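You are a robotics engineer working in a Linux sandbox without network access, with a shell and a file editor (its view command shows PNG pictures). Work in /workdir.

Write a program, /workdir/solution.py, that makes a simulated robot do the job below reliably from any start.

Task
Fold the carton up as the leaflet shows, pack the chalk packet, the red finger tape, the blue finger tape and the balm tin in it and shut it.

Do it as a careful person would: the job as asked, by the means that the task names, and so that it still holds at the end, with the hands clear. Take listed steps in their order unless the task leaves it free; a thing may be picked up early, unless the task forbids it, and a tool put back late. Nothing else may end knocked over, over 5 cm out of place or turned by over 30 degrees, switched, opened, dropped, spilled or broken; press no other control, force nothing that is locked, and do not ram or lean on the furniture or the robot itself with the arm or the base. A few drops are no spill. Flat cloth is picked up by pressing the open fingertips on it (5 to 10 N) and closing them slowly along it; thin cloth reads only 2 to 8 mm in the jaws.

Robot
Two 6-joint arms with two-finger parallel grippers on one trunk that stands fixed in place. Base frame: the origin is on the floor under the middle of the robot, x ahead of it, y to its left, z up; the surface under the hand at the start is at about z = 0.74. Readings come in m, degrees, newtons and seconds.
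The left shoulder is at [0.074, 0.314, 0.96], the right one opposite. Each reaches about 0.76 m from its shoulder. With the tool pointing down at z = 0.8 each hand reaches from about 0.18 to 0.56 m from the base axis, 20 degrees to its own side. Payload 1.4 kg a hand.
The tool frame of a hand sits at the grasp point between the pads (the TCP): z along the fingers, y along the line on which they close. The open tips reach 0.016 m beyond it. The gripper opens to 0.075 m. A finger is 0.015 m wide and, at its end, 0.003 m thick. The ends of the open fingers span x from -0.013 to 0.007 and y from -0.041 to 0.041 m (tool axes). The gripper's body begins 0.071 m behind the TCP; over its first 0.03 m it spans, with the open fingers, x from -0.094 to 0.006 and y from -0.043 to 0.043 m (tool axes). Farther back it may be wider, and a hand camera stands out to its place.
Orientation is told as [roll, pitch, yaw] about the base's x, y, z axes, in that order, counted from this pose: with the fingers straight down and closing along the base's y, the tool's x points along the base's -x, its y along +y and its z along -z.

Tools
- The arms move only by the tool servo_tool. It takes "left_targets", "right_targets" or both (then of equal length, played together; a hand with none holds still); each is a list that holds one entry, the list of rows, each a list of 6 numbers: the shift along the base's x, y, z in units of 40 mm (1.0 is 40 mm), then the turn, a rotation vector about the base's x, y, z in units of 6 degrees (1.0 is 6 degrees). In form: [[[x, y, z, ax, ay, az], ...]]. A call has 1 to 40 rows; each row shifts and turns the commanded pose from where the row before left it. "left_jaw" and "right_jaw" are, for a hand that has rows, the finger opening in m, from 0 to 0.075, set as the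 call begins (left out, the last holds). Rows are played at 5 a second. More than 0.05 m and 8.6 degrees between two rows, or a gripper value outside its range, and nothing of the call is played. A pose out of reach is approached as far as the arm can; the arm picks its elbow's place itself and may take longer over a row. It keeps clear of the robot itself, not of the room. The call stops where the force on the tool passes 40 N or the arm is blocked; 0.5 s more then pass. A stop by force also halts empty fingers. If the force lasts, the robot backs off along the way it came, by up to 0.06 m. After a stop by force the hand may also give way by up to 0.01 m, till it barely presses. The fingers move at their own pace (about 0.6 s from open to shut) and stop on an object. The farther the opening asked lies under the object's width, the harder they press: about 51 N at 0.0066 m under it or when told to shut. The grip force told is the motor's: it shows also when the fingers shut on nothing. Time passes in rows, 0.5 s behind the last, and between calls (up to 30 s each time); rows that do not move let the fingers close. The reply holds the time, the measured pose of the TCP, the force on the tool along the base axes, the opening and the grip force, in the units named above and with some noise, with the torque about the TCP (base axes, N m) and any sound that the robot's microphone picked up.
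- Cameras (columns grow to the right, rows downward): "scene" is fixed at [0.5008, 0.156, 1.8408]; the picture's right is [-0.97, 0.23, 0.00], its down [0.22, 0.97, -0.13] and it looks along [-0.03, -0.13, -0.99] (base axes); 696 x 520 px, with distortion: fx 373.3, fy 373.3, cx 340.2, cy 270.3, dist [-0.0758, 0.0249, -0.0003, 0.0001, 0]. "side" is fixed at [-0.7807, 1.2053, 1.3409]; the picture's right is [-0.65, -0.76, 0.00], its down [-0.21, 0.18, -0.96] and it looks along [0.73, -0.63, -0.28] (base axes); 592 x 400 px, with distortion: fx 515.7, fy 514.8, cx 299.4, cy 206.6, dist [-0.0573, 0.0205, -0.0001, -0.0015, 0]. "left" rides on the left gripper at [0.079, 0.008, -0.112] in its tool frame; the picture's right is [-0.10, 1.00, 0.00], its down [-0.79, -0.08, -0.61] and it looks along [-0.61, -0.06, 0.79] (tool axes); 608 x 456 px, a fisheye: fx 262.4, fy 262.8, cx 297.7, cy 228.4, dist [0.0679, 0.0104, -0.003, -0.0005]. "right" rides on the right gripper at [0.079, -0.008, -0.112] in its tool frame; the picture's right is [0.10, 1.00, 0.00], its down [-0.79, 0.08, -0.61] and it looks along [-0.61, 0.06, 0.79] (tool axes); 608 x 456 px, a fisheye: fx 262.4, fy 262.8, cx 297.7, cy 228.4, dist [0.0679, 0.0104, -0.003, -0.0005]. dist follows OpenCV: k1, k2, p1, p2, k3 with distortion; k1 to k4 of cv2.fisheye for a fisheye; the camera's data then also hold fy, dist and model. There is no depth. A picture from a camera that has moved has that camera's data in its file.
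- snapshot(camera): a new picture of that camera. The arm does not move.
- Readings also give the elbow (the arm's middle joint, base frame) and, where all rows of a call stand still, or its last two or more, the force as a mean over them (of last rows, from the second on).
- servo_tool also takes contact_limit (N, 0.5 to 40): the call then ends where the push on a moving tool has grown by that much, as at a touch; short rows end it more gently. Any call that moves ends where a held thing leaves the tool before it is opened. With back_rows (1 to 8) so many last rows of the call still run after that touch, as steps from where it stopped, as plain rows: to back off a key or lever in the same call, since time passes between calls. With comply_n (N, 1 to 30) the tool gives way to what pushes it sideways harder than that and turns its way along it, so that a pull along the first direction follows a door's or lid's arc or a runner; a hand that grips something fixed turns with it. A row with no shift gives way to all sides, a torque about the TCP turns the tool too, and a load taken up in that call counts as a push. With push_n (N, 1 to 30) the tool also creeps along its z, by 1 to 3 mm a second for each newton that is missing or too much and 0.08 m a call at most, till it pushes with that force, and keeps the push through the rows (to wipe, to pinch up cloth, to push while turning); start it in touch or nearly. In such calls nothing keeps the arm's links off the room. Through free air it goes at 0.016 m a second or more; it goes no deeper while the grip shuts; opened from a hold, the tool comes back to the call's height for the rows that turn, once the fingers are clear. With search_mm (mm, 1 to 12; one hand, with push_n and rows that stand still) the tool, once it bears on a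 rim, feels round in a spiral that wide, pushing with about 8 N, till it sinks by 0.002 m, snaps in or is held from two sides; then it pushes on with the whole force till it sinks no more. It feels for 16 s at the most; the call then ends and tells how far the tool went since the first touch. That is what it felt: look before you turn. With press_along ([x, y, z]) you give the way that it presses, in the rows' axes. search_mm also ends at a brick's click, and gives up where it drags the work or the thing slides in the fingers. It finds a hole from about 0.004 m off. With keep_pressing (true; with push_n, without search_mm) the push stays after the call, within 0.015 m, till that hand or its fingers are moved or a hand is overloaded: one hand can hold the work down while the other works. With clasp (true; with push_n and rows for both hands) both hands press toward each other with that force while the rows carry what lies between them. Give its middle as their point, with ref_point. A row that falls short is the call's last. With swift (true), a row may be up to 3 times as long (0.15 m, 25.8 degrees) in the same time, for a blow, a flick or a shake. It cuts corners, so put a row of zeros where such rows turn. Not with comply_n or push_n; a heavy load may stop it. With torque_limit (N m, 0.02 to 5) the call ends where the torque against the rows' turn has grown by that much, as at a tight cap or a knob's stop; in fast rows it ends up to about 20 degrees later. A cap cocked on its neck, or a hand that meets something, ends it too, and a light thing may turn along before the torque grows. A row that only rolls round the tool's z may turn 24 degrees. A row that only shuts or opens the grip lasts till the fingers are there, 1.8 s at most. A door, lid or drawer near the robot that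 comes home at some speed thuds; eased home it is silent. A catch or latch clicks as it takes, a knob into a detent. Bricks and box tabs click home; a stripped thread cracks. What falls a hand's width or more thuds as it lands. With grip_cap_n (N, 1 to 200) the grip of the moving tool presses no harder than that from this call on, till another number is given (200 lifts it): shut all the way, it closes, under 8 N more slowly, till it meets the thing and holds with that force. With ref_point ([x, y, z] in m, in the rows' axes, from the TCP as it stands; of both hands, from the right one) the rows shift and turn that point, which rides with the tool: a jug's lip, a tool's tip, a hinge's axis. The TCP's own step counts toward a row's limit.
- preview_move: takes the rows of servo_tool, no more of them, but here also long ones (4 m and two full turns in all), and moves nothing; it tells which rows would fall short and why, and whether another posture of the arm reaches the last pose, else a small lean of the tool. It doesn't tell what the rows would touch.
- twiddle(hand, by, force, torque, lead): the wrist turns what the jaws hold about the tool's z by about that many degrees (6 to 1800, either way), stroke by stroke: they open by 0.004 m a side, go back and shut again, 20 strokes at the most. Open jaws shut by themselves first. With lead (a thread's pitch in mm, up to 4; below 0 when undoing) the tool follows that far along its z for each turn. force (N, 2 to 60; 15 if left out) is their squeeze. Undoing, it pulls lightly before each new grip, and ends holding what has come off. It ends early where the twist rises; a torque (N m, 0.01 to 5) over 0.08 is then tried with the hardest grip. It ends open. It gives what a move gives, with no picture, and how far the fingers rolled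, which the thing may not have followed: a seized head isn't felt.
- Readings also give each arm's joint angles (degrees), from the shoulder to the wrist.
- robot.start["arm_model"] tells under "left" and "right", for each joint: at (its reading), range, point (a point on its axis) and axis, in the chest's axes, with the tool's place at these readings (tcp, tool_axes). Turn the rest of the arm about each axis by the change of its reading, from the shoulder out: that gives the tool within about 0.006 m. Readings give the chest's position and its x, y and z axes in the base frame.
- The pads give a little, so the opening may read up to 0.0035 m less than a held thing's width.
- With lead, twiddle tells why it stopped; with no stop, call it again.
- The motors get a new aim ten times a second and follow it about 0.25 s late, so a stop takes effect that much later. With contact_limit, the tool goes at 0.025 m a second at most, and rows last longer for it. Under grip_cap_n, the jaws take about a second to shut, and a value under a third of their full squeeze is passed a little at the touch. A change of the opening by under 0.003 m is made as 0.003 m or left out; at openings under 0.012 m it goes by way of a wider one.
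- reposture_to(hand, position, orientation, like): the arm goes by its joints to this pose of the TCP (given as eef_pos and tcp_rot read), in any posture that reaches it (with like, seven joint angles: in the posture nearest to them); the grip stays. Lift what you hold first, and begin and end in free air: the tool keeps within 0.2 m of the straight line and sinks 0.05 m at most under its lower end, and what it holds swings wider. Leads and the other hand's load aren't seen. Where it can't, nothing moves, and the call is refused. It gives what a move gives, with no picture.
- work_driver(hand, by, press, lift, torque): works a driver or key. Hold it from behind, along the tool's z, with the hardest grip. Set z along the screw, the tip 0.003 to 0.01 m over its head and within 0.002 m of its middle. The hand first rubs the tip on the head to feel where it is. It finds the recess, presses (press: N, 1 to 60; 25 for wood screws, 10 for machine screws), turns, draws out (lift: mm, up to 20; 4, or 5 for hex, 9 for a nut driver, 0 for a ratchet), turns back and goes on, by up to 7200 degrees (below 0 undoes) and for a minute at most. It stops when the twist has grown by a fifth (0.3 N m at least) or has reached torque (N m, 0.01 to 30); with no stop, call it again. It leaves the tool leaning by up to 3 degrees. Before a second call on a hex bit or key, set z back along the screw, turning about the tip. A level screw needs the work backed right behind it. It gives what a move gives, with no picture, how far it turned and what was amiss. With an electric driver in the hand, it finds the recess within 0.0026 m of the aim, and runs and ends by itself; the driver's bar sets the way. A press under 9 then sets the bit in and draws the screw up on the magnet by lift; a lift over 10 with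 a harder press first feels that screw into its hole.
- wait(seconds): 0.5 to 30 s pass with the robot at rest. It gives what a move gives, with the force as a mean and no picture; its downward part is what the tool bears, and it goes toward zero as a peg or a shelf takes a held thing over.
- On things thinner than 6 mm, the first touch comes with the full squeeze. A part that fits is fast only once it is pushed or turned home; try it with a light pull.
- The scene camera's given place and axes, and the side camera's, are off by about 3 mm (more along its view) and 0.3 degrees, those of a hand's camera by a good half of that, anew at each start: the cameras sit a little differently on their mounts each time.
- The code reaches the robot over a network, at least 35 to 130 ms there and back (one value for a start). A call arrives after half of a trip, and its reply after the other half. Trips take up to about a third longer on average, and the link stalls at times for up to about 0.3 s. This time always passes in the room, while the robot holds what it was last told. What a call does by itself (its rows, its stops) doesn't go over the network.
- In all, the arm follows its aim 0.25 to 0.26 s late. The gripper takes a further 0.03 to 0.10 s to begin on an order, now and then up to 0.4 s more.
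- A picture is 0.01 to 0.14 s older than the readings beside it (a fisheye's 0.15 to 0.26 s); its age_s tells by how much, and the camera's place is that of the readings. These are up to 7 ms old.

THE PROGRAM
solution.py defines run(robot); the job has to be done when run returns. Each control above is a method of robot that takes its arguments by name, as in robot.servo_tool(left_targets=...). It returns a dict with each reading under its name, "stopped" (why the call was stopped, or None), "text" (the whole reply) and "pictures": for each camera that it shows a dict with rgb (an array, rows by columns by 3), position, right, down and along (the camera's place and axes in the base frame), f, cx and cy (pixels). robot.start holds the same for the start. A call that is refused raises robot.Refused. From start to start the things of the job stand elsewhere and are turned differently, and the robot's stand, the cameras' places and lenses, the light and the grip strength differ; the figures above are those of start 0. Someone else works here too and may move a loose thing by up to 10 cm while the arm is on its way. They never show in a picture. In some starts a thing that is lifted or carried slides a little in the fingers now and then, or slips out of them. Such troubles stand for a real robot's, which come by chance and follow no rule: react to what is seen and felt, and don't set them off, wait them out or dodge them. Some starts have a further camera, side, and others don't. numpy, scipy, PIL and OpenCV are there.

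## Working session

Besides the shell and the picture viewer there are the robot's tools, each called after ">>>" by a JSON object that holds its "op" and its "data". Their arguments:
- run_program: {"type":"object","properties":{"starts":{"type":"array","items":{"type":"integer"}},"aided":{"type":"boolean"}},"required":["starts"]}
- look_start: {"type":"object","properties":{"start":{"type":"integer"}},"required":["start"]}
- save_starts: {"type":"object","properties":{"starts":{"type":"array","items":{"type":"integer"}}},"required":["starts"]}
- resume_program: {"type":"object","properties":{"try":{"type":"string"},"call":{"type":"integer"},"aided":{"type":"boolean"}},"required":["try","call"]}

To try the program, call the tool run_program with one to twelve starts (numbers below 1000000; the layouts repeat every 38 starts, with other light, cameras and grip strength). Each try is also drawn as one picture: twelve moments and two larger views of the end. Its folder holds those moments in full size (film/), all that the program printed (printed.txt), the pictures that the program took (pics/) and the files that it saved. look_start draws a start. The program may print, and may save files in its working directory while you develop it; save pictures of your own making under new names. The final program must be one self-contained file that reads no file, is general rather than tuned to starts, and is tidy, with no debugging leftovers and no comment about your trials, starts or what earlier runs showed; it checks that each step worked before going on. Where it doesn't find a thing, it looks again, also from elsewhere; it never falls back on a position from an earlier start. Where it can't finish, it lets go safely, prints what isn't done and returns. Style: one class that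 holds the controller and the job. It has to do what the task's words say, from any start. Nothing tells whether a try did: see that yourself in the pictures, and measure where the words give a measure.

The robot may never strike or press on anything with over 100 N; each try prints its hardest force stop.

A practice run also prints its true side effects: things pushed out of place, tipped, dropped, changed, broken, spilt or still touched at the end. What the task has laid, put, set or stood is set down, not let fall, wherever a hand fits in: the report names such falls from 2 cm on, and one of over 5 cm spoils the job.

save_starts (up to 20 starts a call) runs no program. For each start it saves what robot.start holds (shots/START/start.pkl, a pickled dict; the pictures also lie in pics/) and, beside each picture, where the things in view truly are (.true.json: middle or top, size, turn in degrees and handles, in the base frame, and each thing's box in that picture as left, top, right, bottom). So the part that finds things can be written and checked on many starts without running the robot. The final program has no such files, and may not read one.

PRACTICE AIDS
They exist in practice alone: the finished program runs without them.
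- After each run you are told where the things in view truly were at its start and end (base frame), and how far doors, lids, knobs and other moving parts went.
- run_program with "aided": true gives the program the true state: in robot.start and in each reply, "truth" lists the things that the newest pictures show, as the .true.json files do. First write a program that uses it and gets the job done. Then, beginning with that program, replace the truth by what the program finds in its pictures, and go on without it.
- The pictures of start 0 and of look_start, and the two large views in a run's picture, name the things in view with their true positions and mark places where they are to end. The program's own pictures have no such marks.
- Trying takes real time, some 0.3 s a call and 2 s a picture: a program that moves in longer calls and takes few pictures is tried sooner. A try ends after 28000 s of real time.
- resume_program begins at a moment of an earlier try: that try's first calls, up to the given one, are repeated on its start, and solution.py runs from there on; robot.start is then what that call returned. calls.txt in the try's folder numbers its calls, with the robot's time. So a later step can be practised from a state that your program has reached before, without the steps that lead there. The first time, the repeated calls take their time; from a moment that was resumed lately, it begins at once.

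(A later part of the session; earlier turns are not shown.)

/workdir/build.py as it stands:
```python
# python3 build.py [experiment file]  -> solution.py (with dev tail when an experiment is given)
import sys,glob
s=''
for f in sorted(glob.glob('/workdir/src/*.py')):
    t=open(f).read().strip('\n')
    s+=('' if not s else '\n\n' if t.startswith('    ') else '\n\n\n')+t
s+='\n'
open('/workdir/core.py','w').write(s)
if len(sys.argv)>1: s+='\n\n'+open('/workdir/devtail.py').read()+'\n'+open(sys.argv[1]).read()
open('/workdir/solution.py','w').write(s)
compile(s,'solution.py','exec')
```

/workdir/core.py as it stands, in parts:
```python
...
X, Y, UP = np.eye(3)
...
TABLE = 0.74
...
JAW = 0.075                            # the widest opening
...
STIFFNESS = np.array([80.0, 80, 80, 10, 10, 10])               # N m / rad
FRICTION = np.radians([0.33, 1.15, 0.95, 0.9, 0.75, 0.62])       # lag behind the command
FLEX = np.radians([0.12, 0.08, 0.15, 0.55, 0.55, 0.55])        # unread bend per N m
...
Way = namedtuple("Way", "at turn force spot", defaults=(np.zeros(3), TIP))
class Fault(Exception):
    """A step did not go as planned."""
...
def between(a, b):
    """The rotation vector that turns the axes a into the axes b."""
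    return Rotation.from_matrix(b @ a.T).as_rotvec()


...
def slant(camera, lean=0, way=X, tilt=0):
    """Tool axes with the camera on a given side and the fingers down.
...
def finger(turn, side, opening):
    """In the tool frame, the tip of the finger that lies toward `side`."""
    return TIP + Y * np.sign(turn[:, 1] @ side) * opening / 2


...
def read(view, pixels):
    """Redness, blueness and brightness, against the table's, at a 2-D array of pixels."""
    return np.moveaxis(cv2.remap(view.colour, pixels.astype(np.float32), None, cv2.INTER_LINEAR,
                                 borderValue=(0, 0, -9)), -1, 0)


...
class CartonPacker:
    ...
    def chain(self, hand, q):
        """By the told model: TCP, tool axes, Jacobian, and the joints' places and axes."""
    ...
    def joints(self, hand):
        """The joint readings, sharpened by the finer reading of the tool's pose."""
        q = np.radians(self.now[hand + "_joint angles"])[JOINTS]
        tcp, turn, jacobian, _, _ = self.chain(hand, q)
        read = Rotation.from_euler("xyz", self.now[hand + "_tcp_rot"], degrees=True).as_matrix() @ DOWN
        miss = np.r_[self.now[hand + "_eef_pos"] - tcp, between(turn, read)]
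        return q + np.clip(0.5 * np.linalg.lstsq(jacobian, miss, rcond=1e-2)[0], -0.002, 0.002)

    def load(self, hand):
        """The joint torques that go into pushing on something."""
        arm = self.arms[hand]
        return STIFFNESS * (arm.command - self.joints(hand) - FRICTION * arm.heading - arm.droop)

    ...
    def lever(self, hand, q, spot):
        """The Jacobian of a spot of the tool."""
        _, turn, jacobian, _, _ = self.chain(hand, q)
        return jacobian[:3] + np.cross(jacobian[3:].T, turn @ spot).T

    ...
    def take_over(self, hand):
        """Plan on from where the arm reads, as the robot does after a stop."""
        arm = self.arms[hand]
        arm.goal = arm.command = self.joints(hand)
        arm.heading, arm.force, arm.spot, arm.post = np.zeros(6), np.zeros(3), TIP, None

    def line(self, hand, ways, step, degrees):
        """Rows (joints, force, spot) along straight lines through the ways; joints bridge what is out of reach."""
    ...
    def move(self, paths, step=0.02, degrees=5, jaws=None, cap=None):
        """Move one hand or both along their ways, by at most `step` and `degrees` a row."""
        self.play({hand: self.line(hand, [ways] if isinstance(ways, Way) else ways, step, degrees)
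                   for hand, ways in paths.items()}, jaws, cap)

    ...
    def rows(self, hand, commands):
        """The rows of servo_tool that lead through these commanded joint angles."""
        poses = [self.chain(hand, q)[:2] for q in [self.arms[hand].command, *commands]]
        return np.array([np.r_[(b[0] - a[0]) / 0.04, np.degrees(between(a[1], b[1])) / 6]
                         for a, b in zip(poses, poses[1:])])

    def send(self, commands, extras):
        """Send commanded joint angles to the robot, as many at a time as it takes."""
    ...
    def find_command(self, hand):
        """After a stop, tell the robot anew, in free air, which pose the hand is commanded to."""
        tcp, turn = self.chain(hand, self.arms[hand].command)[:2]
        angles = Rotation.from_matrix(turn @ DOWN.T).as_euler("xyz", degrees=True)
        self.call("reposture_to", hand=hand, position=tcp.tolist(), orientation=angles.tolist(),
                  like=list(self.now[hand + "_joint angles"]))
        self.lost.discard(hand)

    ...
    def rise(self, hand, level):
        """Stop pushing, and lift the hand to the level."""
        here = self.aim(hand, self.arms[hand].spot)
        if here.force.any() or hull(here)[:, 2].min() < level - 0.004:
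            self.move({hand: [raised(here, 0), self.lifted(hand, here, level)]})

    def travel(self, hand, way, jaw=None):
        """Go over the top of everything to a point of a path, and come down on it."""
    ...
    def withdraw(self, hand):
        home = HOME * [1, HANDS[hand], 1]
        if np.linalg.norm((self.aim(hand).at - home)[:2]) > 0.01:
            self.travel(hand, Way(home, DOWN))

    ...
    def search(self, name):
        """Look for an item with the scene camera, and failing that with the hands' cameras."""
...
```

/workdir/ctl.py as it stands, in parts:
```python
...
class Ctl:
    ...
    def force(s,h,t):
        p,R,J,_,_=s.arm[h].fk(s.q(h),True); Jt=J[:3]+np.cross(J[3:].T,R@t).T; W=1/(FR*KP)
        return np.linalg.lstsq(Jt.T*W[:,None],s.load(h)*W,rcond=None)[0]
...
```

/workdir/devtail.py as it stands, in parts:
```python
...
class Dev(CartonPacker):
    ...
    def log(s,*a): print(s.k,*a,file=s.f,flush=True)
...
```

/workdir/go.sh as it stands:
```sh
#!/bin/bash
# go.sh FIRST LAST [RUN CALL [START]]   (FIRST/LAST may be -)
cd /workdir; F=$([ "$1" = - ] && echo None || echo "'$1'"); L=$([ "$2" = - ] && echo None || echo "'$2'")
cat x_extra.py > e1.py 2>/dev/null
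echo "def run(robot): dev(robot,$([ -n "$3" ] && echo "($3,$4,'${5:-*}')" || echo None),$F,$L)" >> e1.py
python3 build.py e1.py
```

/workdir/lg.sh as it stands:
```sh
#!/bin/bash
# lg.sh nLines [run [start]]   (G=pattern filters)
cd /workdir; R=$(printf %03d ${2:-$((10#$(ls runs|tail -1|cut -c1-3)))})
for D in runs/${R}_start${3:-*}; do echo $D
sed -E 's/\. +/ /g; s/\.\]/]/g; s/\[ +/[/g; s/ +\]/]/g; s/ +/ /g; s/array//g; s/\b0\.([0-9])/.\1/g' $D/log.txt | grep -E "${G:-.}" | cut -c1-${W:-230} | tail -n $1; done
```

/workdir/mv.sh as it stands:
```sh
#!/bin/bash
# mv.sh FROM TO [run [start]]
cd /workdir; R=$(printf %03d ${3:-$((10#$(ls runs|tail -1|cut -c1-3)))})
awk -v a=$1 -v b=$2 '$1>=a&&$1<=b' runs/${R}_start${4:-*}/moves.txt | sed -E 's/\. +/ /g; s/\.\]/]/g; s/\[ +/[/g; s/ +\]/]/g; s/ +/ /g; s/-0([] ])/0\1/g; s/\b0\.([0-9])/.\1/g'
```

>>> {"op": "resume_program", "data": {"try": "runs/092_start50", "call": 464, "aided": true}}

```text
start 50: the program ran to its end; ended at 721 s after 234 calls; force stops 1, the hardest at 43 N; side effects: none; picture: runs/096_start50/film.png
truly, at the start (base frame, m): carton middle [0.467, -0.074, 0.741], turned -180.0 degrees; chalk packet middle [0.639, 0.327, 0.752], turned 112.0 degrees; carton inside top [0.467, -0.076, 0.743], turned -180.0 degrees; finger tape middle [0.451, 0.277, 0.75], turned -55.0 degrees; finger tape middle [0.547, -0.457, 0.75], turned -54.0 degrees; balm tin middle [0.687, -0.338, 0.75], turned -24.0 degrees; carton right front ear middle [0.346, 0.033, 0.741], turned to -0.0 degrees (shut 90.0, open 0.0); carton inner wall middle [0.467, 0.087, 0.741], turned to -0.0 degrees (shut 90.0, open 0.0); carton wall top middle [0.467, 0.06, 0.741], turned to -0.0 degrees (shut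 90.0, open 0.0); carton front wall middle [0.467, 0.032, 0.741], turned to -0.0 degrees (shut 90.0, open 0.0); carton right side middle [0.346, -0.074, 0.741], turned to 0.0 degrees (shut 90.0, open 0.0); carton right lid wing middle [0.356, -0.285, 0.741], turned to 0.0 degrees (shut 90.0, open 0.0); carton left front ear middle [0.588, 0.033, 0.741], turned to -0.0 degrees (shut 90.0, open 0.0); carton right back ear middle [0.346, -0.18, 0.741], turned to 0.0 degrees (shut 90.0, open 0.0); carton lid flap middle [0.467, -0.378, 0.741], turned to 0.0 degrees (shut 90.0, open 0.0); carton back wall middle [0.467, -0.18, 0.741], turned to -0.0 degrees (shut 90.0, open 0.0)
truly, at the end (base frame, m): carton middle [0.412, 0.052, 0.742], turned -179.0 degrees; chalk packet middle [0.639, 0.327, 0.752], turned 112.0 degrees; carton inside top [0.412, 0.05, 0.743], turned -179.0 degrees; finger tape middle [0.382, 0.311, 0.75], turned -49.0 degrees; finger tape middle [0.547, -0.457, 0.75], turned -54.0 degrees; balm tin middle [0.687, -0.338, 0.75], turned -24.0 degrees; carton lid middle [0.417, -0.155, 0.741], turned to 0.0 degrees (shut 90.0, open 0.0); carton left lid wing middle [0.528, -0.156, 0.742], turned to 0.1 degrees (shut 90.0, open 0.0); carton back wall middle [0.415, -0.055, 0.742], turned to -0.0 degrees (shut 90.0, open 0.0); carton left back ear middle [0.52, -0.05, 0.766], turned to -18.2 degrees (shut 90.0, open 0.0); carton lid flap middle [0.42, -0.252, 0.742], turned to 0.1 degrees (shut 90.0, open 0.0); carton right lid wing middle [0.307, -0.161, 0.742], turned to 0.1 degrees (shut 90.0, open 0.0); carton right back ear middle [0.294, -0.057, 0.742], turned to 0.0 degrees (shut 90.0, open 0.0); carton left side middle [0.509, 0.054, 0.766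], turned to 88.9 degrees (shut 90.0, open 0.0); carton inner wall middle [0.408, 0.213, 0.742], turned to 0.0 degrees (shut 90.0, open 0.0); carton right front ear middle [0.289, 0.156, 0.742], turned to 0.0 degrees (shut 90.0, open 0.0)
truly, parts that move: carton right front ear turns from 90 (shut) to 0 (open) degrees: -0 at the start, -0 to -0 on the way, 0 at the end; carton inner wall turns from 90 (shut) to 0 (open) degrees: -0 at the start, -0 to -0 on the way, 0 at the end; carton wall top turns from 90 (shut) to 0 (open) degrees: -0 at the start, -0 to -0 on the way, -0 at the end; carton front wall turns from 90 (shut) to 0 (open) degrees: -0 at the start, -0 to -0 on the way, 0 at the end; carton right side turns from 90 (shut) to 0 (open) degrees: 0 at the start, 0 to 0 on the way, 0 at the end; carton right lid wing turns from 90 (shut) to 0 (open) degrees: 0 at the start, 0 to 0.1 on the way, 0.1 at the end; carton left front ear turns from 90 (shut) to 0 (open) degrees: -0 at the start, -20.4 to -0 on the way, -20.4 at the end; carton right back ear turns from 90 (shut) to 0 (open) degrees: 0 at the start, 0 to 0 on the way, 0 at the end
```

```bash
cd /workdir && W=200 ./lg.sh 40
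```

```text
runs/096_start50
494 -x never k23 dp [-114 -0 -53] dr [-0 22.1 -.4] F [3.0, -7.7, 33.8] T [.08, -.28, .13] at [.4233, .4073, .7447]
528 +x never k23 dp [78 -9 -89] dr [-1.8 -9.9 .1] F [-2.1, 2.6, 26.4] T [-.01, -.01, .06] at [.471, .4165, .7808]
562 +y never k23 dp [-11 101 -68] dr [19 -1.2 -3.9] F [-2.9, -18.8, 22.7] T [-.11, -.3, -.1] at [.4399, .4264, .7597]
596 -y never k23 dp [-13 -115 -63] dr [-23.5 .7 3] F [-2.5, 20.6, 20.6] T [.1, -.17, -.03] at [.4421, .4024, .7541]
630 rx never k23 dp [-13 -2 -63] dr [-4.4 -.9 3.4] F [-2.8, -8.0, 24.4] T [.0, -.09, .02] at [.4419, .4095, .7544]
664 ry never k23 dp [-23 -9 -72] dr [-2.9 15.1 1.6] F [4.4, -.8, 24.4] T [.03, -.45, -.04] at [.4516, .4159, .7636]
692 !! STOP stopped in row 1 (left hand): the force on the tool passed its limit at 43 N (the readings are from after the stop); the commanded pose is now the measured one
692 -ry last k16 dp [-4 -6 -55] dr [-.7 -1.1 -1.1] F [-10.4, -1.9, 37.2] T [.1, -.01, -.01] at [.4328, .4126, .7463]
692 -ry stop k17 dp [-5 -6 -58] dr [-.6 -.4 -1.4] F [.0, .3, 2.5] T [.04, .02, -.02] at [.4345, .4125, .7495]
697 #### end t=720 real=142
698 truth {'rs': 0, 'rbe': 0, 'rfe': 0, 'rw': 0, 'iw': 0, 'bw': 0, 'wt': 0, 'fw': 0, 'l': 0, 'ls': 89, 'f': 0, 'lw': 0, 'lfe': -20, 'lbe': -18}
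```

```bash
cd /workdir && cat > x_extra.py <<'E'
def _x(c):
    hand='left'
    for name,side,jaw,tilt,trick in (('shut',X,0,0,0),('near',-X,JAW,-2.2,0),('far',X,JAW,-2.2,0),('far40',X,.04,-2.2,0),('relax',X,JAW,-2.2,1),('relax2',X,JAW,-2.2,2),('roll',X,.055,20,0)):
            turn=slant(Y,0,-side,tilt)
            spot=finger(turn,side,jaw*.85)
            foot=np.r_[.36+side[0]*jaw/2,.09,TABLE]
            try:
                c.travel(hand,Way(foot+.008*UP,turn,spot=spot),jaw); last=''
                for F in (12,18,20,22,24,26,28,30,32):
                    w=Way(foot,turn,-F*UP,spot); rows=c.line(hand,[w],.004,5)
                    A=c.arms[hand]; q=rows[-1][:6]; cmd=q+FRICTION*A.heading+A.droop+w.force@c.lever(hand,q,spot)*(1/STIFFNESS+FLEX)
                    try:
                        if trick and F>12:
                            low=cmd-trick*FRICTION*np.sign(w.force@c.lever(hand,q,spot))
                            c.send({hand:[cmd,cmd,cmd,low,low]},{}); A.force=w.force; cmd=low
                        else: c.move({hand:w},step=.004)
                        ok=1
                    except Fault as f: ok=0; msg=str(f)[29:55]
                    j=c.joints(hand); a=c.chain(hand,cmd); b=c.chain(hand,j)
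                    if not ok: c.log(name,'last',last); c.log(name,F,msg); raise Fault('x')
                    last=f"{F} dq {np.degrees(cmd-j).round(1)} dp {((a[0]-b[0])*1e3).round()} dr {np.degrees(between(b[1],a[1])).round(1)} F {c.now['left_wrist_force']} T {c.now['left_torque']} z {c.now['left_eef_pos'][2]}"
                c.log(name,'never',last)
                c.rise(hand,TABLE+.1)
            except Fault as f:
                if str(f)!='x': c.log('fault',f)
                c.take_over(hand); c.rise(hand,TABLE+.1); c.find_command(hand)
    c.withdraw(hand)
_f=_flat; _flat=lambda c:_f(c)+[('x',lambda:_x(c))]
E
./go.sh x x 92 464 50
```

```text
(no output)
```

>>> {"op": "resume_program", "data": {"try": "runs/092_start50", "call": 464, "aided": false}}

```text
start 50: the program ran to its end; ended at 615 s after 175 calls; force stops 6, the hardest at 45 N; side effects: none; picture: runs/097_start50/film.png
truly, at the start (base frame, m): carton middle [0.467, -0.074, 0.741], turned -180.0 degrees; chalk packet middle [0.639, 0.327, 0.752], turned 112.0 degrees; carton inside top [0.467, -0.076, 0.743], turned -180.0 degrees; finger tape middle [0.451, 0.277, 0.75], turned -55.0 degrees; finger tape middle [0.547, -0.457, 0.75], turned -54.0 degrees; balm tin middle [0.687, -0.338, 0.75], turned -24.0 degrees; carton right front ear middle [0.346, 0.033, 0.741], turned to -0.0 degrees (shut 90.0, open 0.0); carton inner wall middle [0.467, 0.087, 0.741], turned to -0.0 degrees (shut 90.0, open 0.0); carton wall top middle [0.467, 0.06, 0.741], turned to -0.0 degrees (shut 90.0, open 0.0); carton front wall middle [0.467, 0.032, 0.741], turned to -0.0 degrees (shut 90.0, open 0.0); carton right side middle [0.346, -0.074, 0.741], turned to 0.0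 degrees (shut 90.0, open 0.0); carton right lid wing middle [0.356, -0.285, 0.741], turned to 0.0 degrees (shut 90.0, open 0.0); carton left front ear middle [0.588, 0.033, 0.741], turned to -0.0 degrees (shut 90.0, open 0.0); carton right back ear middle [0.346, -0.18, 0.741], turned to 0.0 degrees (shut 90.0, open 0.0); carton lid flap middle [0.467, -0.378, 0.741], turned to 0.0 degrees (shut 90.0, open 0.0); carton back wall middle [0.467, -0.18, 0.741], turned to -0.0 degrees (shut 90.0, open 0.0)
truly, at the end (base frame, m): carton middle [0.413, 0.052, 0.742], turned -179.0 degrees; chalk packet middle [0.639, 0.327, 0.752], turned 112.0 degrees; carton inside top [0.413, 0.05, 0.743], turned -179.0 degrees; finger tape middle [0.382, 0.311, 0.75], turned -49.0 degrees; finger tape middle [0.547, -0.457, 0.75], turned -54.0 degrees; balm tin middle [0.687, -0.338, 0.75], turned -24.0 degrees; carton lid middle [0.417, -0.156, 0.741], turned to 0.0 degrees (shut 90.0, open 0.0); carton back wall middle [0.415, -0.055, 0.741], turned to -0.0 degrees (shut 90.0, open 0.0); carton left lid wing middle [0.528, -0.156, 0.742], turned to 0.1 degrees (shut 90.0, open 0.0); carton left back ear middle [0.52, -0.05, 0.766], turned to -18.1 degrees (shut 90.0, open 0.0); carton lid flap middle [0.419, -0.252, 0.742], turned to 0.1 degrees (shut 90.0, open 0.0); carton right lid wing middle [0.306, -0.161, 0.742], turned to 0.1 degrees (shut 90.0, open 0.0); carton right back ear middle [0.294, -0.057, 0.742], turned to 0.0 degrees (shut 90.0, open 0.0); carton left side middle [0.51, 0.054, 0.766], turned to 88.9 degrees (shut 90.0, open 0.0); carton inner wall middle [0.409, 0.213, 0.742], turned to -0.0 degrees (shut 90.0, open 0.0); carton right front ear middle [0.289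, 0.156, 0.742], turned to 0.0 degrees (shut 90.0, open 0.0)
truly, parts that move: carton right front ear turns from 90 (shut) to 0 (open) degrees: -0 at the start, -0 to -0 on the way, 0 at the end; carton inner wall turns from 90 (shut) to 0 (open) degrees: -0 at the start, -0 to -0 on the way, -0 at the end; carton wall top turns from 90 (shut) to 0 (open) degrees: -0 at the start, -0 to -0 on the way, -0 at the end; carton front wall turns from 90 (shut) to 0 (open) degrees: -0 at the start, -0 to 0.1 on the way, 0.1 at the end; carton right side turns from 90 (shut) to 0 (open) degrees: 0 at the start, 0 to 0 on the way, 0 at the end; carton right lid wing turns from 90 (shut) to 0 (open) degrees: 0 at the start, 0 to 0.1 on the way, 0.1 at the end; carton left front ear turns from 90 (shut) to 0 (open) degrees: -0 at the start, -20.4 to -0 on the way, -20.4 at the end; carton right back ear turns from 90 (shut) to 0 (open) degrees: 0 at the start, 0 to 0 on the way, 0 at the end
```

```bash
cd /workdir && W=220 ./lg.sh 40 | grep -v STOP
```

```text
runs/097_start50
486 shut last 30 dq [-.1 9.3 3.4 -10.6 -5.8 -.6] dp [-26 0 -74] dr [-3.2 5.3 .4] F [-1.1, 1.0, 37.8] T [-.11, -.12, -.02] z .7551
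486 shut 32 the force on the tool pas
511 near last 30 dq [-1.3 8.8 2.8 -15.4 -4.3 -2.2] dp [4 -7 -75] dr [-5.9 -.2 -.6] F [-9.6, 1.6, 36.4] T [-.16, -1.06, -.07] z .7559
511 near 32 the force on the tool pas
536 far last 30 dq [.5 10 5.1 -6.3 -7.4 .6] dp [-58 14 -74] dr [-.2 11.4 1.4] F [5.5, .4, 39.5] T [-.02, 1.05, -.05] z .7551
536 far 32 the force on the tool pas
561 far40 last 30 dq [.3 9.5 4.8 -8 -7.6 .2] dp [-48 8 -74] dr [-1.8 9.6 1] F [2.6, .3, 37.4] T [.01, .51, -.01] z .7554
561 far40 32 the force on the tool pas
584 relax last 28 dq [.4 8 4.3 -5.4 -6.5 1] dp [-47 9 -62] dr [-.5 9.4 1.6] F [5.2, -.6, 32.7] T [.01, .93, -.03] z .7553
584 relax 30 the force on the tool pas
609 relax2 last 30 dq [.6 7.6 3.8 -4.9 -7 1.7] dp [-46 5 -59] dr [-1 9.3 2.2] F [4.0, 1.3, 30.3] T [.0, .81, -.13] z .7572
609 relax2 32 the force on the tool pas
634 roll never 32 dq [-.4 10.3 4 -21.3 -2.6 -4.2] dp [13 -13 -112] dr [-7.5 -4.6 -2.6] F [-2.7, 1.4, 37.7] T [-.06, -.99, -.04] z .7693
638 #### end t=615 real=105
639 truth {'rs': 0, 'rbe': 0, 'rfe': 0, 'rw': 0, 'iw': 0, 'bw': 0, 'wt': 0, 'fw': 0, 'l': 0, 'ls': 89, 'f': 0, 'lw': 0, 'lfe': -20, 'lbe': -18}
```

```bash
cd /workdir && cat > pn.py <<'E'
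# python3 pn.py GLOB : one line per pinch: load share on the heel (-1 claw .. +1 heel), widths, result
import sys,glob,re,numpy as np
from scipy.spatial.transform import Rotation as Ro
for d in sorted(glob.glob('runs/'+sys.argv[1])):
    T={int(t.split()[0]):t for t in re.split(r'\n(?=\d+ [a-z_]+ )',open(d+'/texts.txt').read())}
    L=open(d+'/log.txt').read().split('\n'); stage=''
    g=lambda t,h,n:np.array(eval(re.search(h+'_'+n+r': (.*)',t)[1]))
    for i,l in enumerate(L):
        w=l.split()
        if len(w)>2 and w[1]=='####': stage=w[2][-5:]+' '+(w[3] if '=' not in w[3] else '')
        if len(w)>2 and w[2]=='start_fold':
            k=int(w[0]); h=w[3]; nx=next(x for x in L[i+1:] if x.split()[1] in('le','ri','!!')); e=int(nx.split()[0])
            ts=[T[j] for j in range(k+1,e+1) if j in T and 'eef_pos' in T[j] and g(T[j],h,'wrist_force')[2]>11 and g(T[j],h,'eef_pos')[2]<.79]
            if not ts: print(d[14:],stage,'none'); continue
            R=lambda t:Ro.from_euler('xyz',g(t,h,'tcp_rot'),degrees=True).as_matrix()@np.diag([-1,1,-1])
            s=np.sign((R(ts[-1])[:,2]-R(ts[0])[:,2])@R(ts[0])[:,1]); out=R(ts[0])[:,1]*s   # fingers swing toward out
            ax=np.cross(-out,[0,0,1])
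            o=[f"{(g(t,h,'torque')@ax)/(g(t,h,'wrist_force')[2]*g(t,h,'width')/2):.1f}/{g(t,h,'width')*1e3:.0f}" for t in ts]
            r=re.findall(r'\b(?:[lr][sw]|iw|f)=(-?\d+/?-?\d*)',nx)
            print(d[14:],stage,h[0],w[4][:4],' '.join(o),'->',*r[:1] or [nx[:30]])
E
python3 pn.py "092_*" | sed 's/0\././g'
```

```text
194 _side 1 r .0 1.0/75 1.1/75 1.1/69 1.2/66 1.2/66 1.2/65 .9/63 .6/61 -> 27/20
194 _side -1 r .0 -.5/74 .1/74 .7/69 .9/66 1.0/66 1.1/64 .9/63 .5/60 -> 19/20
194 front  r .0 -.9/74 -.7/74 .2/70 .1/69 .8/36 -> 0/-0
194 front  r .0 -.9/75 -.7/74 .2/70 .1/70 1.0/37 -> 0/-0
194 front  r .0 -.3/75 .3/75 .4/70 .6/70 .9/68 .8/66 .5/56 -> 13/7
194 front  r 13.3 -.9/75 -.7/74 -.1/70 .1/69 1.0/35 -> 10/5
194 front  r 1.2 -.9/74 -.6/74 -.1/70 .0/69 1.1/38 -> 15/5
194 front  r 15.1 -.9/74 -.7/74 -.1/69 .0/68 1.0/39 -> 14/5
194 front  r 13.8 -.8/75 -.6/74 -.0/70 -.0/69 .9/38 -> 11/5
194 front  r 11.0 -.9/74 -.6/74 -.0/70 .0/69 1.0/35 -> 13/5
194 front  r 12.9 -.9/75 -.6/74 -.1/70 .2/65 1.1/36 -> 14/5
194 front  r 13.9 -.9/74 -.7/74 -.0/70 .4/66 1.0/34 -> 10/5
194 front  r 9.84 .2/74 .4/74 .8/72 .6/71 .9/62 .7/50 1.3/38 -> 22/16
47 _side -1 l .0 .5/75 1.0/75 .9/69 .9/66 1.0/66 1.0/64 .8/62 .5/60 -> 30/21
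47 _side 1 l .0 .3/75 .5/75 .7/69 -> 512 !! STOP stopped in row 1 (
47 _side 1 l .0 .6/75 .6/75 .8/69 1.0/64 1.1/62 1.1/62 1.2/61 .9/59 .6/57 -> 19/19
47 front  l .0 -.1/75 .2/75 .2/70 .5/66 .6/66 1.1/65 .9/64 .6/61 -> 13/9
47 front  l 12.8 .1/75 .3/75 .3/70 .5/66 .5/66 1.0/64 .8/61 .5/56 -> 30/21
47 _wing -1 r .0 -.2/75 1.1/75 .7/71 .8/71 1.1/67 .6/60 .4/37 -> 19/18
47 _wing 1 none
47 bring  r .0 .1/75 .3/75 .5/69 .5/65 .6/65 1.1/64 .7/60 .2/54 -> 24/26
47 _flap  r .0 -.8/75 .3/75 .4/70 .9/66 .9/66 1.0/64 .6/61 .2/56 -> 27/27
49 _side -1 l .0 -.5/75 .6/75 .6/68 .7/66 .8/66 .7/35 -> 0/0
49 _side -1 l .0 .0/75 .8/75 .5/69 .8/65 1.1/63 .6/43 -> 6/7
49 _side -1 l 5.75 -.5/75 .6/75 .6/69 1.0/65 1.0/65 .9/63 .6/56 .3/45 -> 20/19
49 _side 1 l .0 .9/75 1.0/75 1.2/68 -> 529 !! FAULT Fault('the carton
50 _side -1 l .0 .3/75 .4/75 .5/69 .8/67 .9/67 1.0/66 .4/34 -> 7/7
50 _side -1 l 6.58 .2/74 .5/74 .5/70 .6/70 .9/68 .7/64 .2/55 -> 27/24
50 _side 1 l .0 .0/75 -> 480 !! STOP stopped in row 8 (
50 _side 1 l .0 .0/75 -> 500 !! STOP stopped in row 8 (
50 _side 1 l -.0 .0/75 -> 520 !! STOP stopped in row 8 (
50 _side 1 l .09 .0/75 -> 540 !! STOP stopped in row 8 (
50 _side 1 l .12 .0/75 -> 560 !! STOP stopped in row 8 (
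50 _side 1 l .04 .0/75 -> 580 !! STOP stopped in row 8 (
50 _side 1 l .04 .0/75 -> 600 !! STOP stopped in row 8 (
50 _side 1 l .0 .0/75 -> 620 !! STOP stopped in row 8 (
50 _side 1 l .05 .0/75 -> 640 !! STOP stopped in row 8 (
50 _side 1 l .12 .0/75 -> 660 !! STOP stopped in row 8 (
50 _side 1 l .08 .0/75 -> 680 !! STOP stopped in row 8 (
50 _side 1 l -.0 .0/75 -> 700 !! STOP stopped in row 8 (
53 _side -1 l .0 -.0/75 1.0/75 .8/68 .9/66 .9/66 .9/62 .5/36 -> 4/4
53 _side -1 l 4.15 -.2/75 .8/75 .9/68 .9/66 .9/60 .9/60 1.0/59 .7/56 .5/45 -> 22/17
53 _side 1 l .0 .9/75 1.1/75 1.1/68 1.1/67 1.1/67 1.2/66 1.0/64 .6/61 -> 26/22
53 front  l .0 -.9/75 .2/75 .3/69 .5/67 .6/67 .9/66 .8/64 .6/61 -> 12/5
53 front  l 11.9 -.3/75 .3/75 .3/69 .7/67 .7/67 .9/65 .8/62 .4/57 -> 21/14
53 _wing -1 r .0 1.1/75 1.0/75 .7/69 1.1/66 1.2/66 1.1/64 .7/61 .3/56 -> 23/26
53 _wing 1 r .0 .8/75 1.0/75 1.1/68 1.1/66 1.1/66 1.1/64 .7/61 .4/56 -> 24/26
53 _flap  r .0 -.3/75 .2/75 .4/69 .7/67 .7/67 1.1/66 .8/62 .3/57 -> 27/27
57 _side -1 l .0 -.1/75 .8/75 .7/69 .8/66 1.1/60 1.2/60 1.2/59 .7/36 -> 7/8
57 _side -1 l 7.44 -.6/75 .4/75 .4/69 1.0/66 1.0/66 1.0/63 .8/59 .5/51 -> 24/21
57 _side 1 l .0 .9/74 1.0/74 1.0/68 1.0/66 1.0/66 1.1/65 .8/63 .5/60 -> 18/21
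57 front  l .0 .1/75 .3/75 .4/70 1.0/66 1.0/66 1.0/65 .9/63 .7/59 -> 14/9
57 front  l 14.3 .1/75 .4/75 .3/70 .9/66 1.0/66 .9/64 .8/61 .5/57 -> 25/21
60 _side -1 l .0 .5/74 1.1/75 .9/68 .9/67 1.0/67 1.1/66 .9/64 .6/61 -> 27/21
60 _side 1 l .0 .3/75 .5/75 .7/69 1.0/66 1.0/66 1.2/64 .9/63 .5/60 -> 19/21
60 front  l .0 -.8/74 .2/74 .3/70 .4/70 .9/67 .8/65 .6/60 -> 13/8
60 front  l 13.2 -.6/75 .2/75 .4/70 .8/66 .9/65 .8/64 .8/61 .4/55 -> 20/19
60 _wing -1 r .0 .5/75 -.7/75 -1.1/72 -> 988 !! STOP stopped in row 2 (
60 _wing -1 r .0 -.5/75 .7/75 .9/72 1.1/72 1.2/70 -> 1016 !! STOP stopped in row 9 
60 _wing -1 r 12.4 -.6/74 .1/74 .9/71 .8/71 1.0/68 .5/58 -> 1046 !! STOP stopped in row 9 
60 _wing 1 none
60 bring  none
60 bring  none
60 bring  none
60 bring  r .0 .6/75 .9/75 .7/68 .9/64 .8/61 .8/61 1.0/59 .5/52 .3/37 -> 18/16
60 _flap  r .0 .0/75 .4/75 .6/69 .4/65 .5/65 1.0/64 .7/61 .3/54 -> 23/24
63 _side -1 l .0 1.1/74 1.1/75 .7/68 1.0/65 1.1/65 1.0/37 -> 2/2
63 _side -1 l 1.84 -.7/74 1.0/74 1.1/68 1.1/68 1.1/68 1.2/67 .9/65 .5/60 -> 26/20
63 _side 1 none
63 bring  l .0 .9/75 1.0/75 .7/69 1.0/65 1.1/65 1.1/64 .8/61 .4/47 -> 17/17
63 bring  l 16.5 .8/75 1.0/75 .6/69 1.1/65 1.0/65 .9/61 .7/53 .5/44 -> 30/26
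63 front  l .0 .1/75 .4/75 .4/69 1.0/66 1.0/66 1.0/65 .9/62 .6/51 -> 9/6
63 front  l 9.41 .2/75 .4/75 .6/70 .9/65 1.0/65 .9/64 .8/61 .6/50 -> 15/12
63 front  l 15.2 .3/75 .5/75 .4/69 .9/65 1.0/65 .9/63 .8/58 .5/48 -> 18/19
74 _side 1 r .0 -.3/75 .9/75 .7/69 1.0/66 1.0/66 1.1/65 .7/34 -> 4/4
74 _side 1 r 3.92 -.1/75 1.0/75 .6/69 1.0/66 .9/66 1.1/65 .8/61 .3/54 -> 26/20
74 _side -1 r .0 .8/74 1.0/75 1.0/68 1.0/67 1.0/67 1.1/66 .8/64 .6/60 -> 32/22
74 front  r .0 -.4/74 .2/74 .3/70 .5/66 .6/66 1.1/65 .9/64 .8/60 -> 12/7
74 front  r 11.9 -.1/75 .2/75 .3/70 .8/66 .7/66 1.0/64 .9/61 .7/56 -> 19/14
74 _wing 1 l .0 .9/75 .9/75 .9/68 .9/67 .9/67 1.0/66 .5/35 -> 7/8
74 _wing 1 l 6.71 1.0/75 .9/75 .9/68 .9/66 .9/59 .9/59 .9/57 .5/53 .2/44 -> 24/26
74 _wing -1 l .0 .0/74 -> 1205 !! STOP stopped in row 8 
74 _wing -1 l .24 1.0/74 1.2/75 1.2/68 1.1/67 1.2/67 1.2/65 .8/62 .3/57 -> 24/27
74 _flap  l .0 -.7/74 .3/74 .5/70 .9/66 .9/66 1.0/64 .7/61 .3/56 -> 25/27
```

```bash
cd /workdir && python3 - <<'E'
import pickle,numpy as np
np.set_printoptions(precision=3,suppress=True,linewidth=200)
for n in (0,22,12):
    s=pickle.load(open(f'shots/{n}/start.pkl','rb'))
    for h in ('left','right'):
        m=s['arm_model'][h]; p=np.array(m['point'])
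        print(n,h,p[0],p[1],np.linalg.norm(p[3]-p[1]).round(4),np.linalg.norm(p[4]-p[3]).round(4),np.linalg.norm(np.array(m['tcp'])-p[4]).round(4),m['at'],s[h+'_eef_pos'],s[h+'_tcp_rot'], 'angle',np.degrees(np.arccos((p[3]-p[1])@(p[4]-p[3])/np.linalg.norm(p[3]-p[1])/np.linalg.norm(p[4]-p[3]))).round(1))
E
cat tc.py | head -40
```

```text
0 left [ 0.06   0.3   -0.041] [0.074 0.314 0.   ] 0.264 0.2522 0.2442 [-46.08, 22.76, 0.0, 83.33, 73.15, 90.44, -45.39] [0.2769, 0.5722, 0.9528] [0.9, -0.2, 0.7] angle 69.6
0 right [ 0.06  -0.3   -0.041] [ 0.076 -0.288  0.   ] 0.264 0.2523 0.2442 [35.42, 22.91, 0.0, 83.17, 73.65, 89.36, 34.8] [0.3212, -0.081, 0.9528] [0.7, 0.1, 0.6] angle 69.4
22 left [ 0.06   0.3   -0.041] [0.079 0.293 0.   ] 0.264 0.2522 0.2443 [19.45, 17.81, 0.0, 90.21, 71.58, 90.69, 19.04] [0.3505, 0.1843, 0.9519] [0.5, -0.6, -0.4] angle 76.5
22 right [ 0.06  -0.3   -0.041] [ 0.079 -0.294  0.   ] 0.2639 0.2522 0.2442 [18.3, 23.75, 0.0, 81.73, 73.82, 89.3, 17.86] [0.3775, -0.1786, 0.9533] [0.9, -0.4, 0.4] angle 68.0
12 left [ 0.06   0.3   -0.041] [0.075 0.286 0.   ] 0.264 0.2522 0.2445 [43.01, 14.67, 0.0, 84.69, 81.32, 90.68, 42.52] [0.2628, 0.0729, 0.9946] [1.0, 0.0, -0.5] angle 70.9
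12 right [ 0.06  -0.3   -0.041] [ 0.08  -0.295  0.   ] 0.264 0.2522 0.2443 [13.39, 18.11, 0.0, 90.14, 71.51, 89.35, 13.15] [0.3605, -0.2163, 0.9508] [0.7, -0.1, 0.2] angle 76.4
import os
from off import *
def colour(rgb):
    light=np.log(cv2.GaussianBlur(rgb.astype(np.float32),(0,0),.7)+2)
    return np.dstack([light[...,0]-light[...,1],light[...,2]-light[...,1],light.mean(2)])
out={c:[] for c in('scene','left','right')}
N=sorted(map(int,os.listdir('shots')))
for n in N:
    st=pickle.load(open(f'shots/{n}/start.pkl','rb'))
    for cam in out:
        p=st['pictures'][cam]
        v=SimpleNamespace(colour=colour(p['rgb']),eye=np.array(p['position'],float),axes=square(np.array([p[w] for w in("right","down","along")]).T),focal=np.array([p['f'],p.get('fy',p['f'])]),centre=np.array([p['cx'],p['cy']]),dist=p.get('dist',[0]*5),fisheye=p.get('model')=='fisheye')
        c=read(v,project(v,TABLE_GRID[45:90,60:260])).reshape(3,-1).T
        c=c[c[:,2]>np.percentile(c[:,2],90)-1.2]; g=-c[:,0]-c[:,1]
        t=np.median(c[g>=np.percentile(g,85)],0); t0=t.copy()
        A=v.colour.reshape(-1,3)
        for _ in range(3):
            m=(abs(A-t)<[.05,.05,.8]).all(1); t=np.median(A[m],0)
        card=A[((A-t)[:,0]-(A-t)[:,1]>.25)&((A-t)[:,1]<-.02)&((A-t)[:,2]>-.7)]-t
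        out[cam].append(np.r_[t,m.mean(),abs(t-t0)[:2].max(),np.median(card,0) if len(card)>2000 else [np.nan]*3])
for cam,o in out.items():
    o=np.array(o); print(cam); print(np.nanpercentile(o,[0,3,50,97,100],axis=0).round(2))
    print('  odd',[(N[i],o[i].round(2).tolist()) for i in np.argsort(-abs(o[:,0]-o[:,1]+.09))[:3]])
```

```bash
cd /workdir && W=170 ./lg.sh 25 93; W=170 ./lg.sh 25 94; sed -n '/^ *2[5-9][0-9] /p' runs/092_start60/log.txt | cut -c1-200; ./mv.sh 253 290 92 60
```

```text
runs/093_start60
291 .52 cmd [52 59 37 64 92 6] lag [-.4 .6 .1 .1 -.6 -.9] dp [1 -3 -6] da 1.1 [-5.0, -5.9, -1.8]
291 the right hand cannot reach [.423 .1 .86] cmd [52 59 37 64 92 6] lag [-.4 .6 .1 .1 -.6 -.9] dp [1 -3 -6] da 1.1 [-5.0, -5.9, -1.8]
302 F10 cmd [49 35 119 22 91 -40] lag [.1 2.9 2.3 -.3 -1.5 -.4] dp [-20 -17 -23] da 5.1 [.9, .0, 13.9]
304 F18 cmd [49 37 121 22 89 -40] lag [-.1 4.8 3.2 .6 -2.9 -.3] dp [-35 -29 -34] da 9.0 [1.9, 2.2, 19.7]
306 F22 cmd [49 38 121 23 88 -39] lag [-.2 5.7 3.8 .9 -3.5 -.3] dp [-42 -35 -39] da 10.9 [1.7, 1.5, 23.9]
308 F24 cmd [49 39 122 23 88 -39] lag [-.2 6.2 4.1 1.2 -3.8 -.2] dp [-47 -39 -42] da 12.1 [3.0, 1.5, 26.0]
310 F26 cmd [49 39 122 23 87 -39] lag [-.4 6.5 4.4 1.4 -4.1 -.2] dp [-50 -43 -44] da 12.9 [1.8, 3.3, 26.4]
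312 F28 cmd [49 40 122 23 87 -39] lag [-.4 6.7 4.8 1.6 -4.4 -.2] dp [-54 -46 -45] da 13.8 [3.9, 3.5, 27.9]
314 F30 cmd [49 40 123 23 86 -39] lag [-.3 7 5 1.8 -4.7 -.1] dp [-58 -48 -46] da 14.6 [3.2, 3.8, 28.9]
316 F32 cmd [49 41 123 23 86 -39] lag [-.4 7.4 5.3 2.1 -5 -0] dp [-62 -52 -48] da 15.7 [4.3, 4.2, 31.4]
318 F34 cmd [49 41 123 24 85 -39] lag [-.4 7.9 5.6 2.3 -5.3 0] dp [-66 -56 -50] da 16.7 [4.5, 5.6, 33.1]
320 !! STOP stopped in row 1 (right hand): the arm was blocked (hand on something outside); the commanded pose is now the measured one
320 stopped in row 1 (right hand): the arm was blocked cmd [49 42 124 24 85 -39] lag [0 9.9 6.8 1.4 -7.7 .7] dp [-82 -59 -64] da 19.7 [.2, -1.0, 9.2]
332 F10 cmd [37 44 104 29 89 -52] lag [.2 3.8 1.9 .1 -1.4 -.1] dp [-25 -13 -31] da 6.0 [1.6, -.2, 13.1]
334 F18 cmd [37 47 105 30 87 -52] lag [.2 5.9 3.3 1.3 -3 .1] dp [-48 -24 -47] da 10.9 [2.3, 1.4, 20.4]
336 F22 cmd [37 48 106 31 86 -51] lag [-0 6.9 3.7 1.9 -3.9 .2] dp [-57 -29 -53] da 13.2 [1.9, 1.4, 23.5]
338 F24 cmd [37 49 106 31 86 -51] lag [.1 7.4 4.1 2.3 -4.3 .3] dp [-64 -32 -57] da 14.5 [2.1, 1.6, 24.7]
340 F26 cmd [37 49 107 31 85 -51] lag [-.1 7.9 4.5 2.7 -4.7 .3] dp [-69 -36 -59] da 15.8 [3.2, 1.6, 26.7]
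342 F28 cmd [37 50 107 31 85 -51] lag [-.1 8.1 4.8 3 -5 .4] dp [-75 -38 -60] da 16.7 [3.2, 2.3, 28.5]
344 F30 cmd [37 50 107 32 84 -51] lag [-0 8.5 5.2 3.3 -5.4 .5] dp [-81 -41 -62] da 17.9 [3.1, 2.4, 28.3]
346 F32 cmd [37 51 108 32 84 -51] lag [-.1 9 5.6 3.6 -5.9 .5] dp [-87 -44 -65] da 19.2 [2.8, 2.3, 29.3]
348 F34 cmd [37 52 108 32 83 -51] lag [-.2 9.5 6 4 -6.3 .6] dp [-93 -48 -67] da 20.5 [4.6, 2.6, 32.5]
350 F36 cmd [37 52 109 32 83 -51] lag [-.3 10 6.4 4.2 -6.6 .6] dp [-98 -52 -69] da 21.7 [5.7, 2.9, 33.9]
354 #### end t=341 real=77
355 truth {'rw': 0, 'rbe': 0, 'rfe': 0, 'l': 0, 'rs': 0, 'bw': 0, 'f': 0, 'fw': 0, 'wt': 0, 'iw': 0, 'lw': 0, 'lbe': 0, 'ls': 0, 'lfe': 0}
runs/094_start60
256 start cmd [0 55 58 47 93 2] lag [-.2 1.3 -.9 .7 .3 -.8] dp [-1 -3 -7] da 1.3 [-7.5, .4, -1.1] t=256.0
258 .53 .02 .86 n=7 dt=2.1 cmd [0 52 47 59 93 2] lag [-.1 1 -.3 .6 .2 -.7] dp [-2 -2 -7] da 1.4 [-7.3, -.4, -1.4] t=258.1
260 .53 .02 .8 n=7 dt=2.1 cmd [0 55 60 45 93 2] lag [-.1 .5 .9 -1.1 .2 -.6] dp [-1 -2 -9] da .7 [1.1, .7, -.3] t=260.2
262 .53 .008 .86 n=11 dt=3.0 cmd [0 52 47 59 93 2] lag [-.2 .6 .6 .2 .2 -.7] dp [-3 -3 -8] da 1.5 [-6.6, -.3, -2.1] t=263.2
264 .53 .008 .8 n=11 dt=2.9 cmd [0 55 60 45 93 2] lag [-.1 -.1 .7 -.6 .2 -.6] dp [-1 -2 -2] da .6 [3.3, .7, .5] t=266.1
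266 .53 .02 .86 n=3 dt=1.5 cmd [0 52 47 59 93 2] lag [-.2 .1 -.6 1.8 .2 -.7] dp [-5 -3 1] da 1.5 [-3.4, -.1, -.8] t=267.6
268 .53 .02 .8 n=4 dt=1.5 cmd [0 55 60 45 93 2] lag [-.1 0 1.1 -1.5 .2 -.6] dp [1 -2 -5] da .7 [2.9, .4, .4] t=269.1
274 start cmd [52 51 67 43 93 6] lag [-.3 1 -.6 .5 -.8 -1] dp [1 -2 -6] da 1.3 [-4.3, -4.8, .2] t=279.9
276 .49 .02 .86 n=7 dt=2.2 cmd [52 46 58 55 92 6] lag [-.2 -2.3 .1 .5 -.6 -.9] dp [1 -1 19] da 1.8 [.9, 1.6, -1.4] t=282.1
278 .49 .02 .8 n=7 dt=2.1 cmd [52 51 69 41 93 6] lag [-.3 .7 1.8 -1.5 -.6 -.9] dp [-1 -5 -14] da 1.3 [-1.2, .6, 1.7] t=284.2
280 .49 .008 .86 n=11 dt=2.9 cmd [52 46 58 55 93 6] lag [-.2 -1.9 -1.3 1 -.6 -.8] dp [3 2 22] da 2.3 [-.6, -1.0, -1.5] t=287.1
282 .49 .008 .8 n=11 dt=3.0 cmd [52 50 69 41 93 6] lag [-.3 .9 1.5 -1.1 -.5 -.8] dp [-2 -5 -15] da 1.5 [-.2, .1, 1.6] t=290.1
284 .49 .02 .86 n=3 dt=1.5 cmd [52 46 58 55 92 6] lag [-.2 -2.5 .3 1.3 -.6 -.7] dp [-2 -4 19] da 1.1 [.0, 1.0, -1.5] t=291.6
286 .49 .02 .8 n=4 dt=1.6 cmd [52 51 69 41 93 6] lag [-.3 .9 1.2 -1.7 -.4 -.7] dp [1 -2 -13] da .7 [-.2, .2, 1.3] t=293.2
292 start cmd [53 35 94 30 93 7] lag [-.2 1 -.8 -.9 -.1 -.7] dp [5 4 -3] da .8 [-2.5, -3.5, .8] t=299.8
294 .42 .02 .86 n=7 dt=2.1 cmd [53 28 86 44 93 7] lag [-.2 -1.9 -1 1 -.1 -.6] dp [3 2 19] da 1.9 [-.2, -.7, -2.1] t=301.9
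296 .42 .02 .8 n=7 dt=2.1 cmd [53 35 96 30 93 7] lag [-.1 .7 1.1 -1 .1 -.6] dp [-1 -5 -10] da 1.0 [-.2, .6, 1.1] t=304.0
298 .42 .008 .86 n=11 dt=2.9 cmd [53 28 86 44 93 7] lag [-.1 -1.8 -1.1 .9 -.1 -.5] dp [3 2 18] da 2.0 [-.4, .1, -2.4] t=306.9
300 .42 .008 .8 n=11 dt=3.0 cmd [53 35 96 30 93 7] lag [-.1 .7 1.2 -.8 0 -.6] dp [-2 -6 -10] da 1.2 [.3, 1.1, 1.5] t=309.9
302 .42 .02 .86 n=3 dt=1.3 cmd [53 28 86 44 93 7] lag [-.1 -1.7 -.7 2.2 -.1 -.5] dp [-2 -3 14] da .5 [-.1, .7, -1.3] t=311.2
304 .42 .02 .8 n=4 dt=1.5 cmd [53 35 96 30 93 7] lag [-.1 .5 1.4 -1.7 .1 -.6] dp [-0 -3 -9] da .5 [-.2, .7, .9] t=312.7
306 #### end t=315 real=40
307 truth {'rw': 0, 'rbe': 0, 'rfe': 0, 'l': 0, 'rs': 0, 'bw': 0, 'f': 0, 'fw': 0, 'wt': 0, 'iw': 0, 'lw': 0, 'lbe': 0, 'ls': 0, 'lfe': 0}
250 calibrated right True [ 0.  -1.   1.  10.1 -2.6 -1.6] [49.8 -6.8 -9.4  1.7  0.6 -0.7]
252 #### make_room  t=249 real=316
252  > set_aside blue finger tape
257    item blue 0.67 [ 0.67  -0.275  0.   ] e=[64.  6.] z=0.75 tilt=0
262    item blue 0.88 [ 0.616 -0.278  0.   ] e=[10.  3.] z=0.75 tilt=0
267    item blue 0.87 [ 0.608 -0.279  0.   ] e=[2. 2.] z=0.75 tilt=0
269  > carry blue finger tape
271 !! STOP stopped in row 9 (right hand): the arm was blocked; the commanded pose is now the measured one
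271 !! FAULT Fault('stopped in row 9 (right hand): the arm was blocked; the commanded pose is now the measured one') [('<lambda>', 1501), ('f', 1836), ('set_aside', 1612), ('f', 1836), ('carry', 1578)
277  > set_aside blue finger tape
280 !! STOP stopped in row 14 (right hand): the arm was blocked; the commanded pose is now the measured one
280 !! FAULT Fault('stopped in row 14 (right hand): the arm was blocked; the commanded pose is now the measured one') [('<lambda>', 1501), ('f', 1836), ('set_aside', 1605), ('close_look', 1552), ('tra
283 !! STOP stopped in row 6 (right hand): the force on the tool passed its limit at 40 N (the readings are from after the stop); the commanded pose is now the measured one
283  > set_aside blue finger tape
289    item blue 0.86 [ 0.628 -0.278  0.   ] e=[22.  3.] z=0.75 tilt=0
291  > carry blue finger tape
255 r [-207 222 93] err [1.3 .9 2.6] dr [0 -1 0] F [-1 0 0] w 75.0 g .0
260 r [-257 206 84] err [-.9 -1 -5.7] dr [0 1 -1] F [0 0 1] w 75.0 g .0
265 r [-206 220 86] err [.3 -.2 -4.1] dr [0 1 0] F [0 0 1] w 75.0 g .1
274 r [-207 219 108] err [-31.2 -2.2 -27.3] dr [-1 9 0] F [4 0 2] w 75.0 g .1
277 r [91 347 141] err [-1.6 1.2 .9] dr [0 0 0] F [0 0 -1] w 75.0 g .1
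287 r [-205 222 90] err [-3.9 -1.7 .3] dr [0 1 0] F [0 0 0] w 75.0 g .0
```

```bash
cd /workdir && cat off.py t2.py; cat t3.py | head -50
```

```text
import pickle,sys
sys.path.insert(0,'/workdir')
from core import *
np.set_printoptions(precision=3,suppress=True,linewidth=200)
def mk(n=23):
    class R: start=pickle.load(open(f'/workdir/shots/{n}/start.pkl','rb'))
    return CartonPacker(R)
def feas(c,h,ways):
    q=c.posture(h,ways[0]); m=99; el=0; px=9
    for w in ways:
        if q is None: return None
        q=c.solve(h,w.at-w.turn@w.spot,w.turn,q)
        if q is None: return None
        L=c.arms[h].limits; m=min(m,np.degrees(np.minimum(q-L[:,0],L[:,1]-q))[[0,1,3,4,5]].min()); el=max(el,np.degrees(q[2]))
        p,R=c.chain(h,q)[:2]; px=min(px,*[(p+R@v)[0] for v in([-.044,.075,-.09],[-.044,-.075,-.09],[.1,0,-.12])])
    return round(m),round(el),round(px,2)
def feas(c,h,ways):
    q=c.posture(h,ways[0]); m=99; el=999; px=9
    for w in ways:
        if q is None: return None
        q=c.solve(h,w.at-w.turn@w.spot,w.turn,q)
        if q is None: return None
        L=c.arms[h].limits; m=min(m,np.degrees(np.minimum(q-L[:,0],L[:,1]-q))[[0,1,3,4,5]].min()); el=min(el,np.degrees(q[2]))
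        p,R=c.chain(h,q)[:2]; px=min(px,*[(p+R@v)[0] for v in([-.044,.075,-.09],[-.044,-.075,-.09],[.1,0,-.12])])
    return f'{m:.0f},{el:.0f},{px:.2f}'
from tr import *
import re
C=mk(); ims=[]
for f in sys.argv[1:]:
    v,d=load(f'runs/{f}.pkl'); u=d['unsure']; c=C; c.place,c.folds=d['place'],dict(d['folds'])
    log=open(os.path.dirname('runs/'+f)+'/log.txt').read()
    cam=v.eye,v.axes
    print(f,'prior',c.place,'true',d['tplace'],u,{k:round(d['ang'][k]) for k in u})
    guesses = c.folds, {**c.folds, **{part: np.mean(span) for part, span in u.items()}}
    for g in guesses:
        s,p=match(v, card_solids(g), "table", c.place, 0.14, c.place[2] + np.arange(-36, 37, 3), 0.004); print('  match',round(s,2),p)
    c.overview=lambda:0; c.find_carton=lambda *v:(c.place,c.folds)
    def fit(*a):
        r=type(c).fit(c,*a); print('   fit',r[0],{k:round(r[1][k]) for k in u},round(r[2],2)); return r
    c.fit=fit
    try: c.note(v,u)
    except Fault: print('FAIL')
    ims.append(draw(v,c.place,c.folds,text=f))
sheet(ims,2,sc=.8)
from off import *
import re,glob
# command of the 26 N press of each pinch, rebuilt from the log of joint goals
for d in sorted(glob.glob('runs/092_*'))+sorted(glob.glob('runs/081_*')):
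    st=pickle.load(open(sorted(glob.glob(d+'/st_*.pkl'))[0],'rb')); c=mk(); c.arms=st['arms']
    L=open(d+'/log.txt').read().split('\n'); J=[l.split() for l in open(d+'/joints.txt')]; o=[]
    stops=[int(l.split()[0]) for l in L if 'STOP' in l and 'blocked' in l]
    for l in L:
        if '> start_fold' not in l: continue
        k=int(l.split()[0]); h=l.split()[3]
        r=next((j for j in J if int(j[0])>k and j[1]==h[0] and j[2]=='1'),None)
        if r is None: continue
        q=np.radians(np.array(r[15:21],float)); hd=np.array(r[9:15],float); turn=c.true_pose(h,q)[1]
        spot=TIP+Y*np.sign(turn[0,1])*.032
        cmd=q+FRICTION*hd+c.arms[h].droop+(-26*UP)@c.lever(h,q,spot)*(1/STIFFNESS+FLEX)
        p,R=c.chain(h,cmd)[:2]; pt,Rt=c.true_pose(h,cmd)
        if p[0]<.27: o.append(f"{'B' if any(0<s-int(r[0])<=2 for s in stops) else ''}{p[0]*1e3:.0f},{(p+GRIPPER_CORNERS@R.T)[:,0].min()*1e3:.0f}/{pt[0]*1e3:.0f},{(pt+GRIPPER_CORNERS@Rt.T)[:,0].min()*1e3:.0f}")
    print(d[5:].replace('_start',':'),*o[:5])
```

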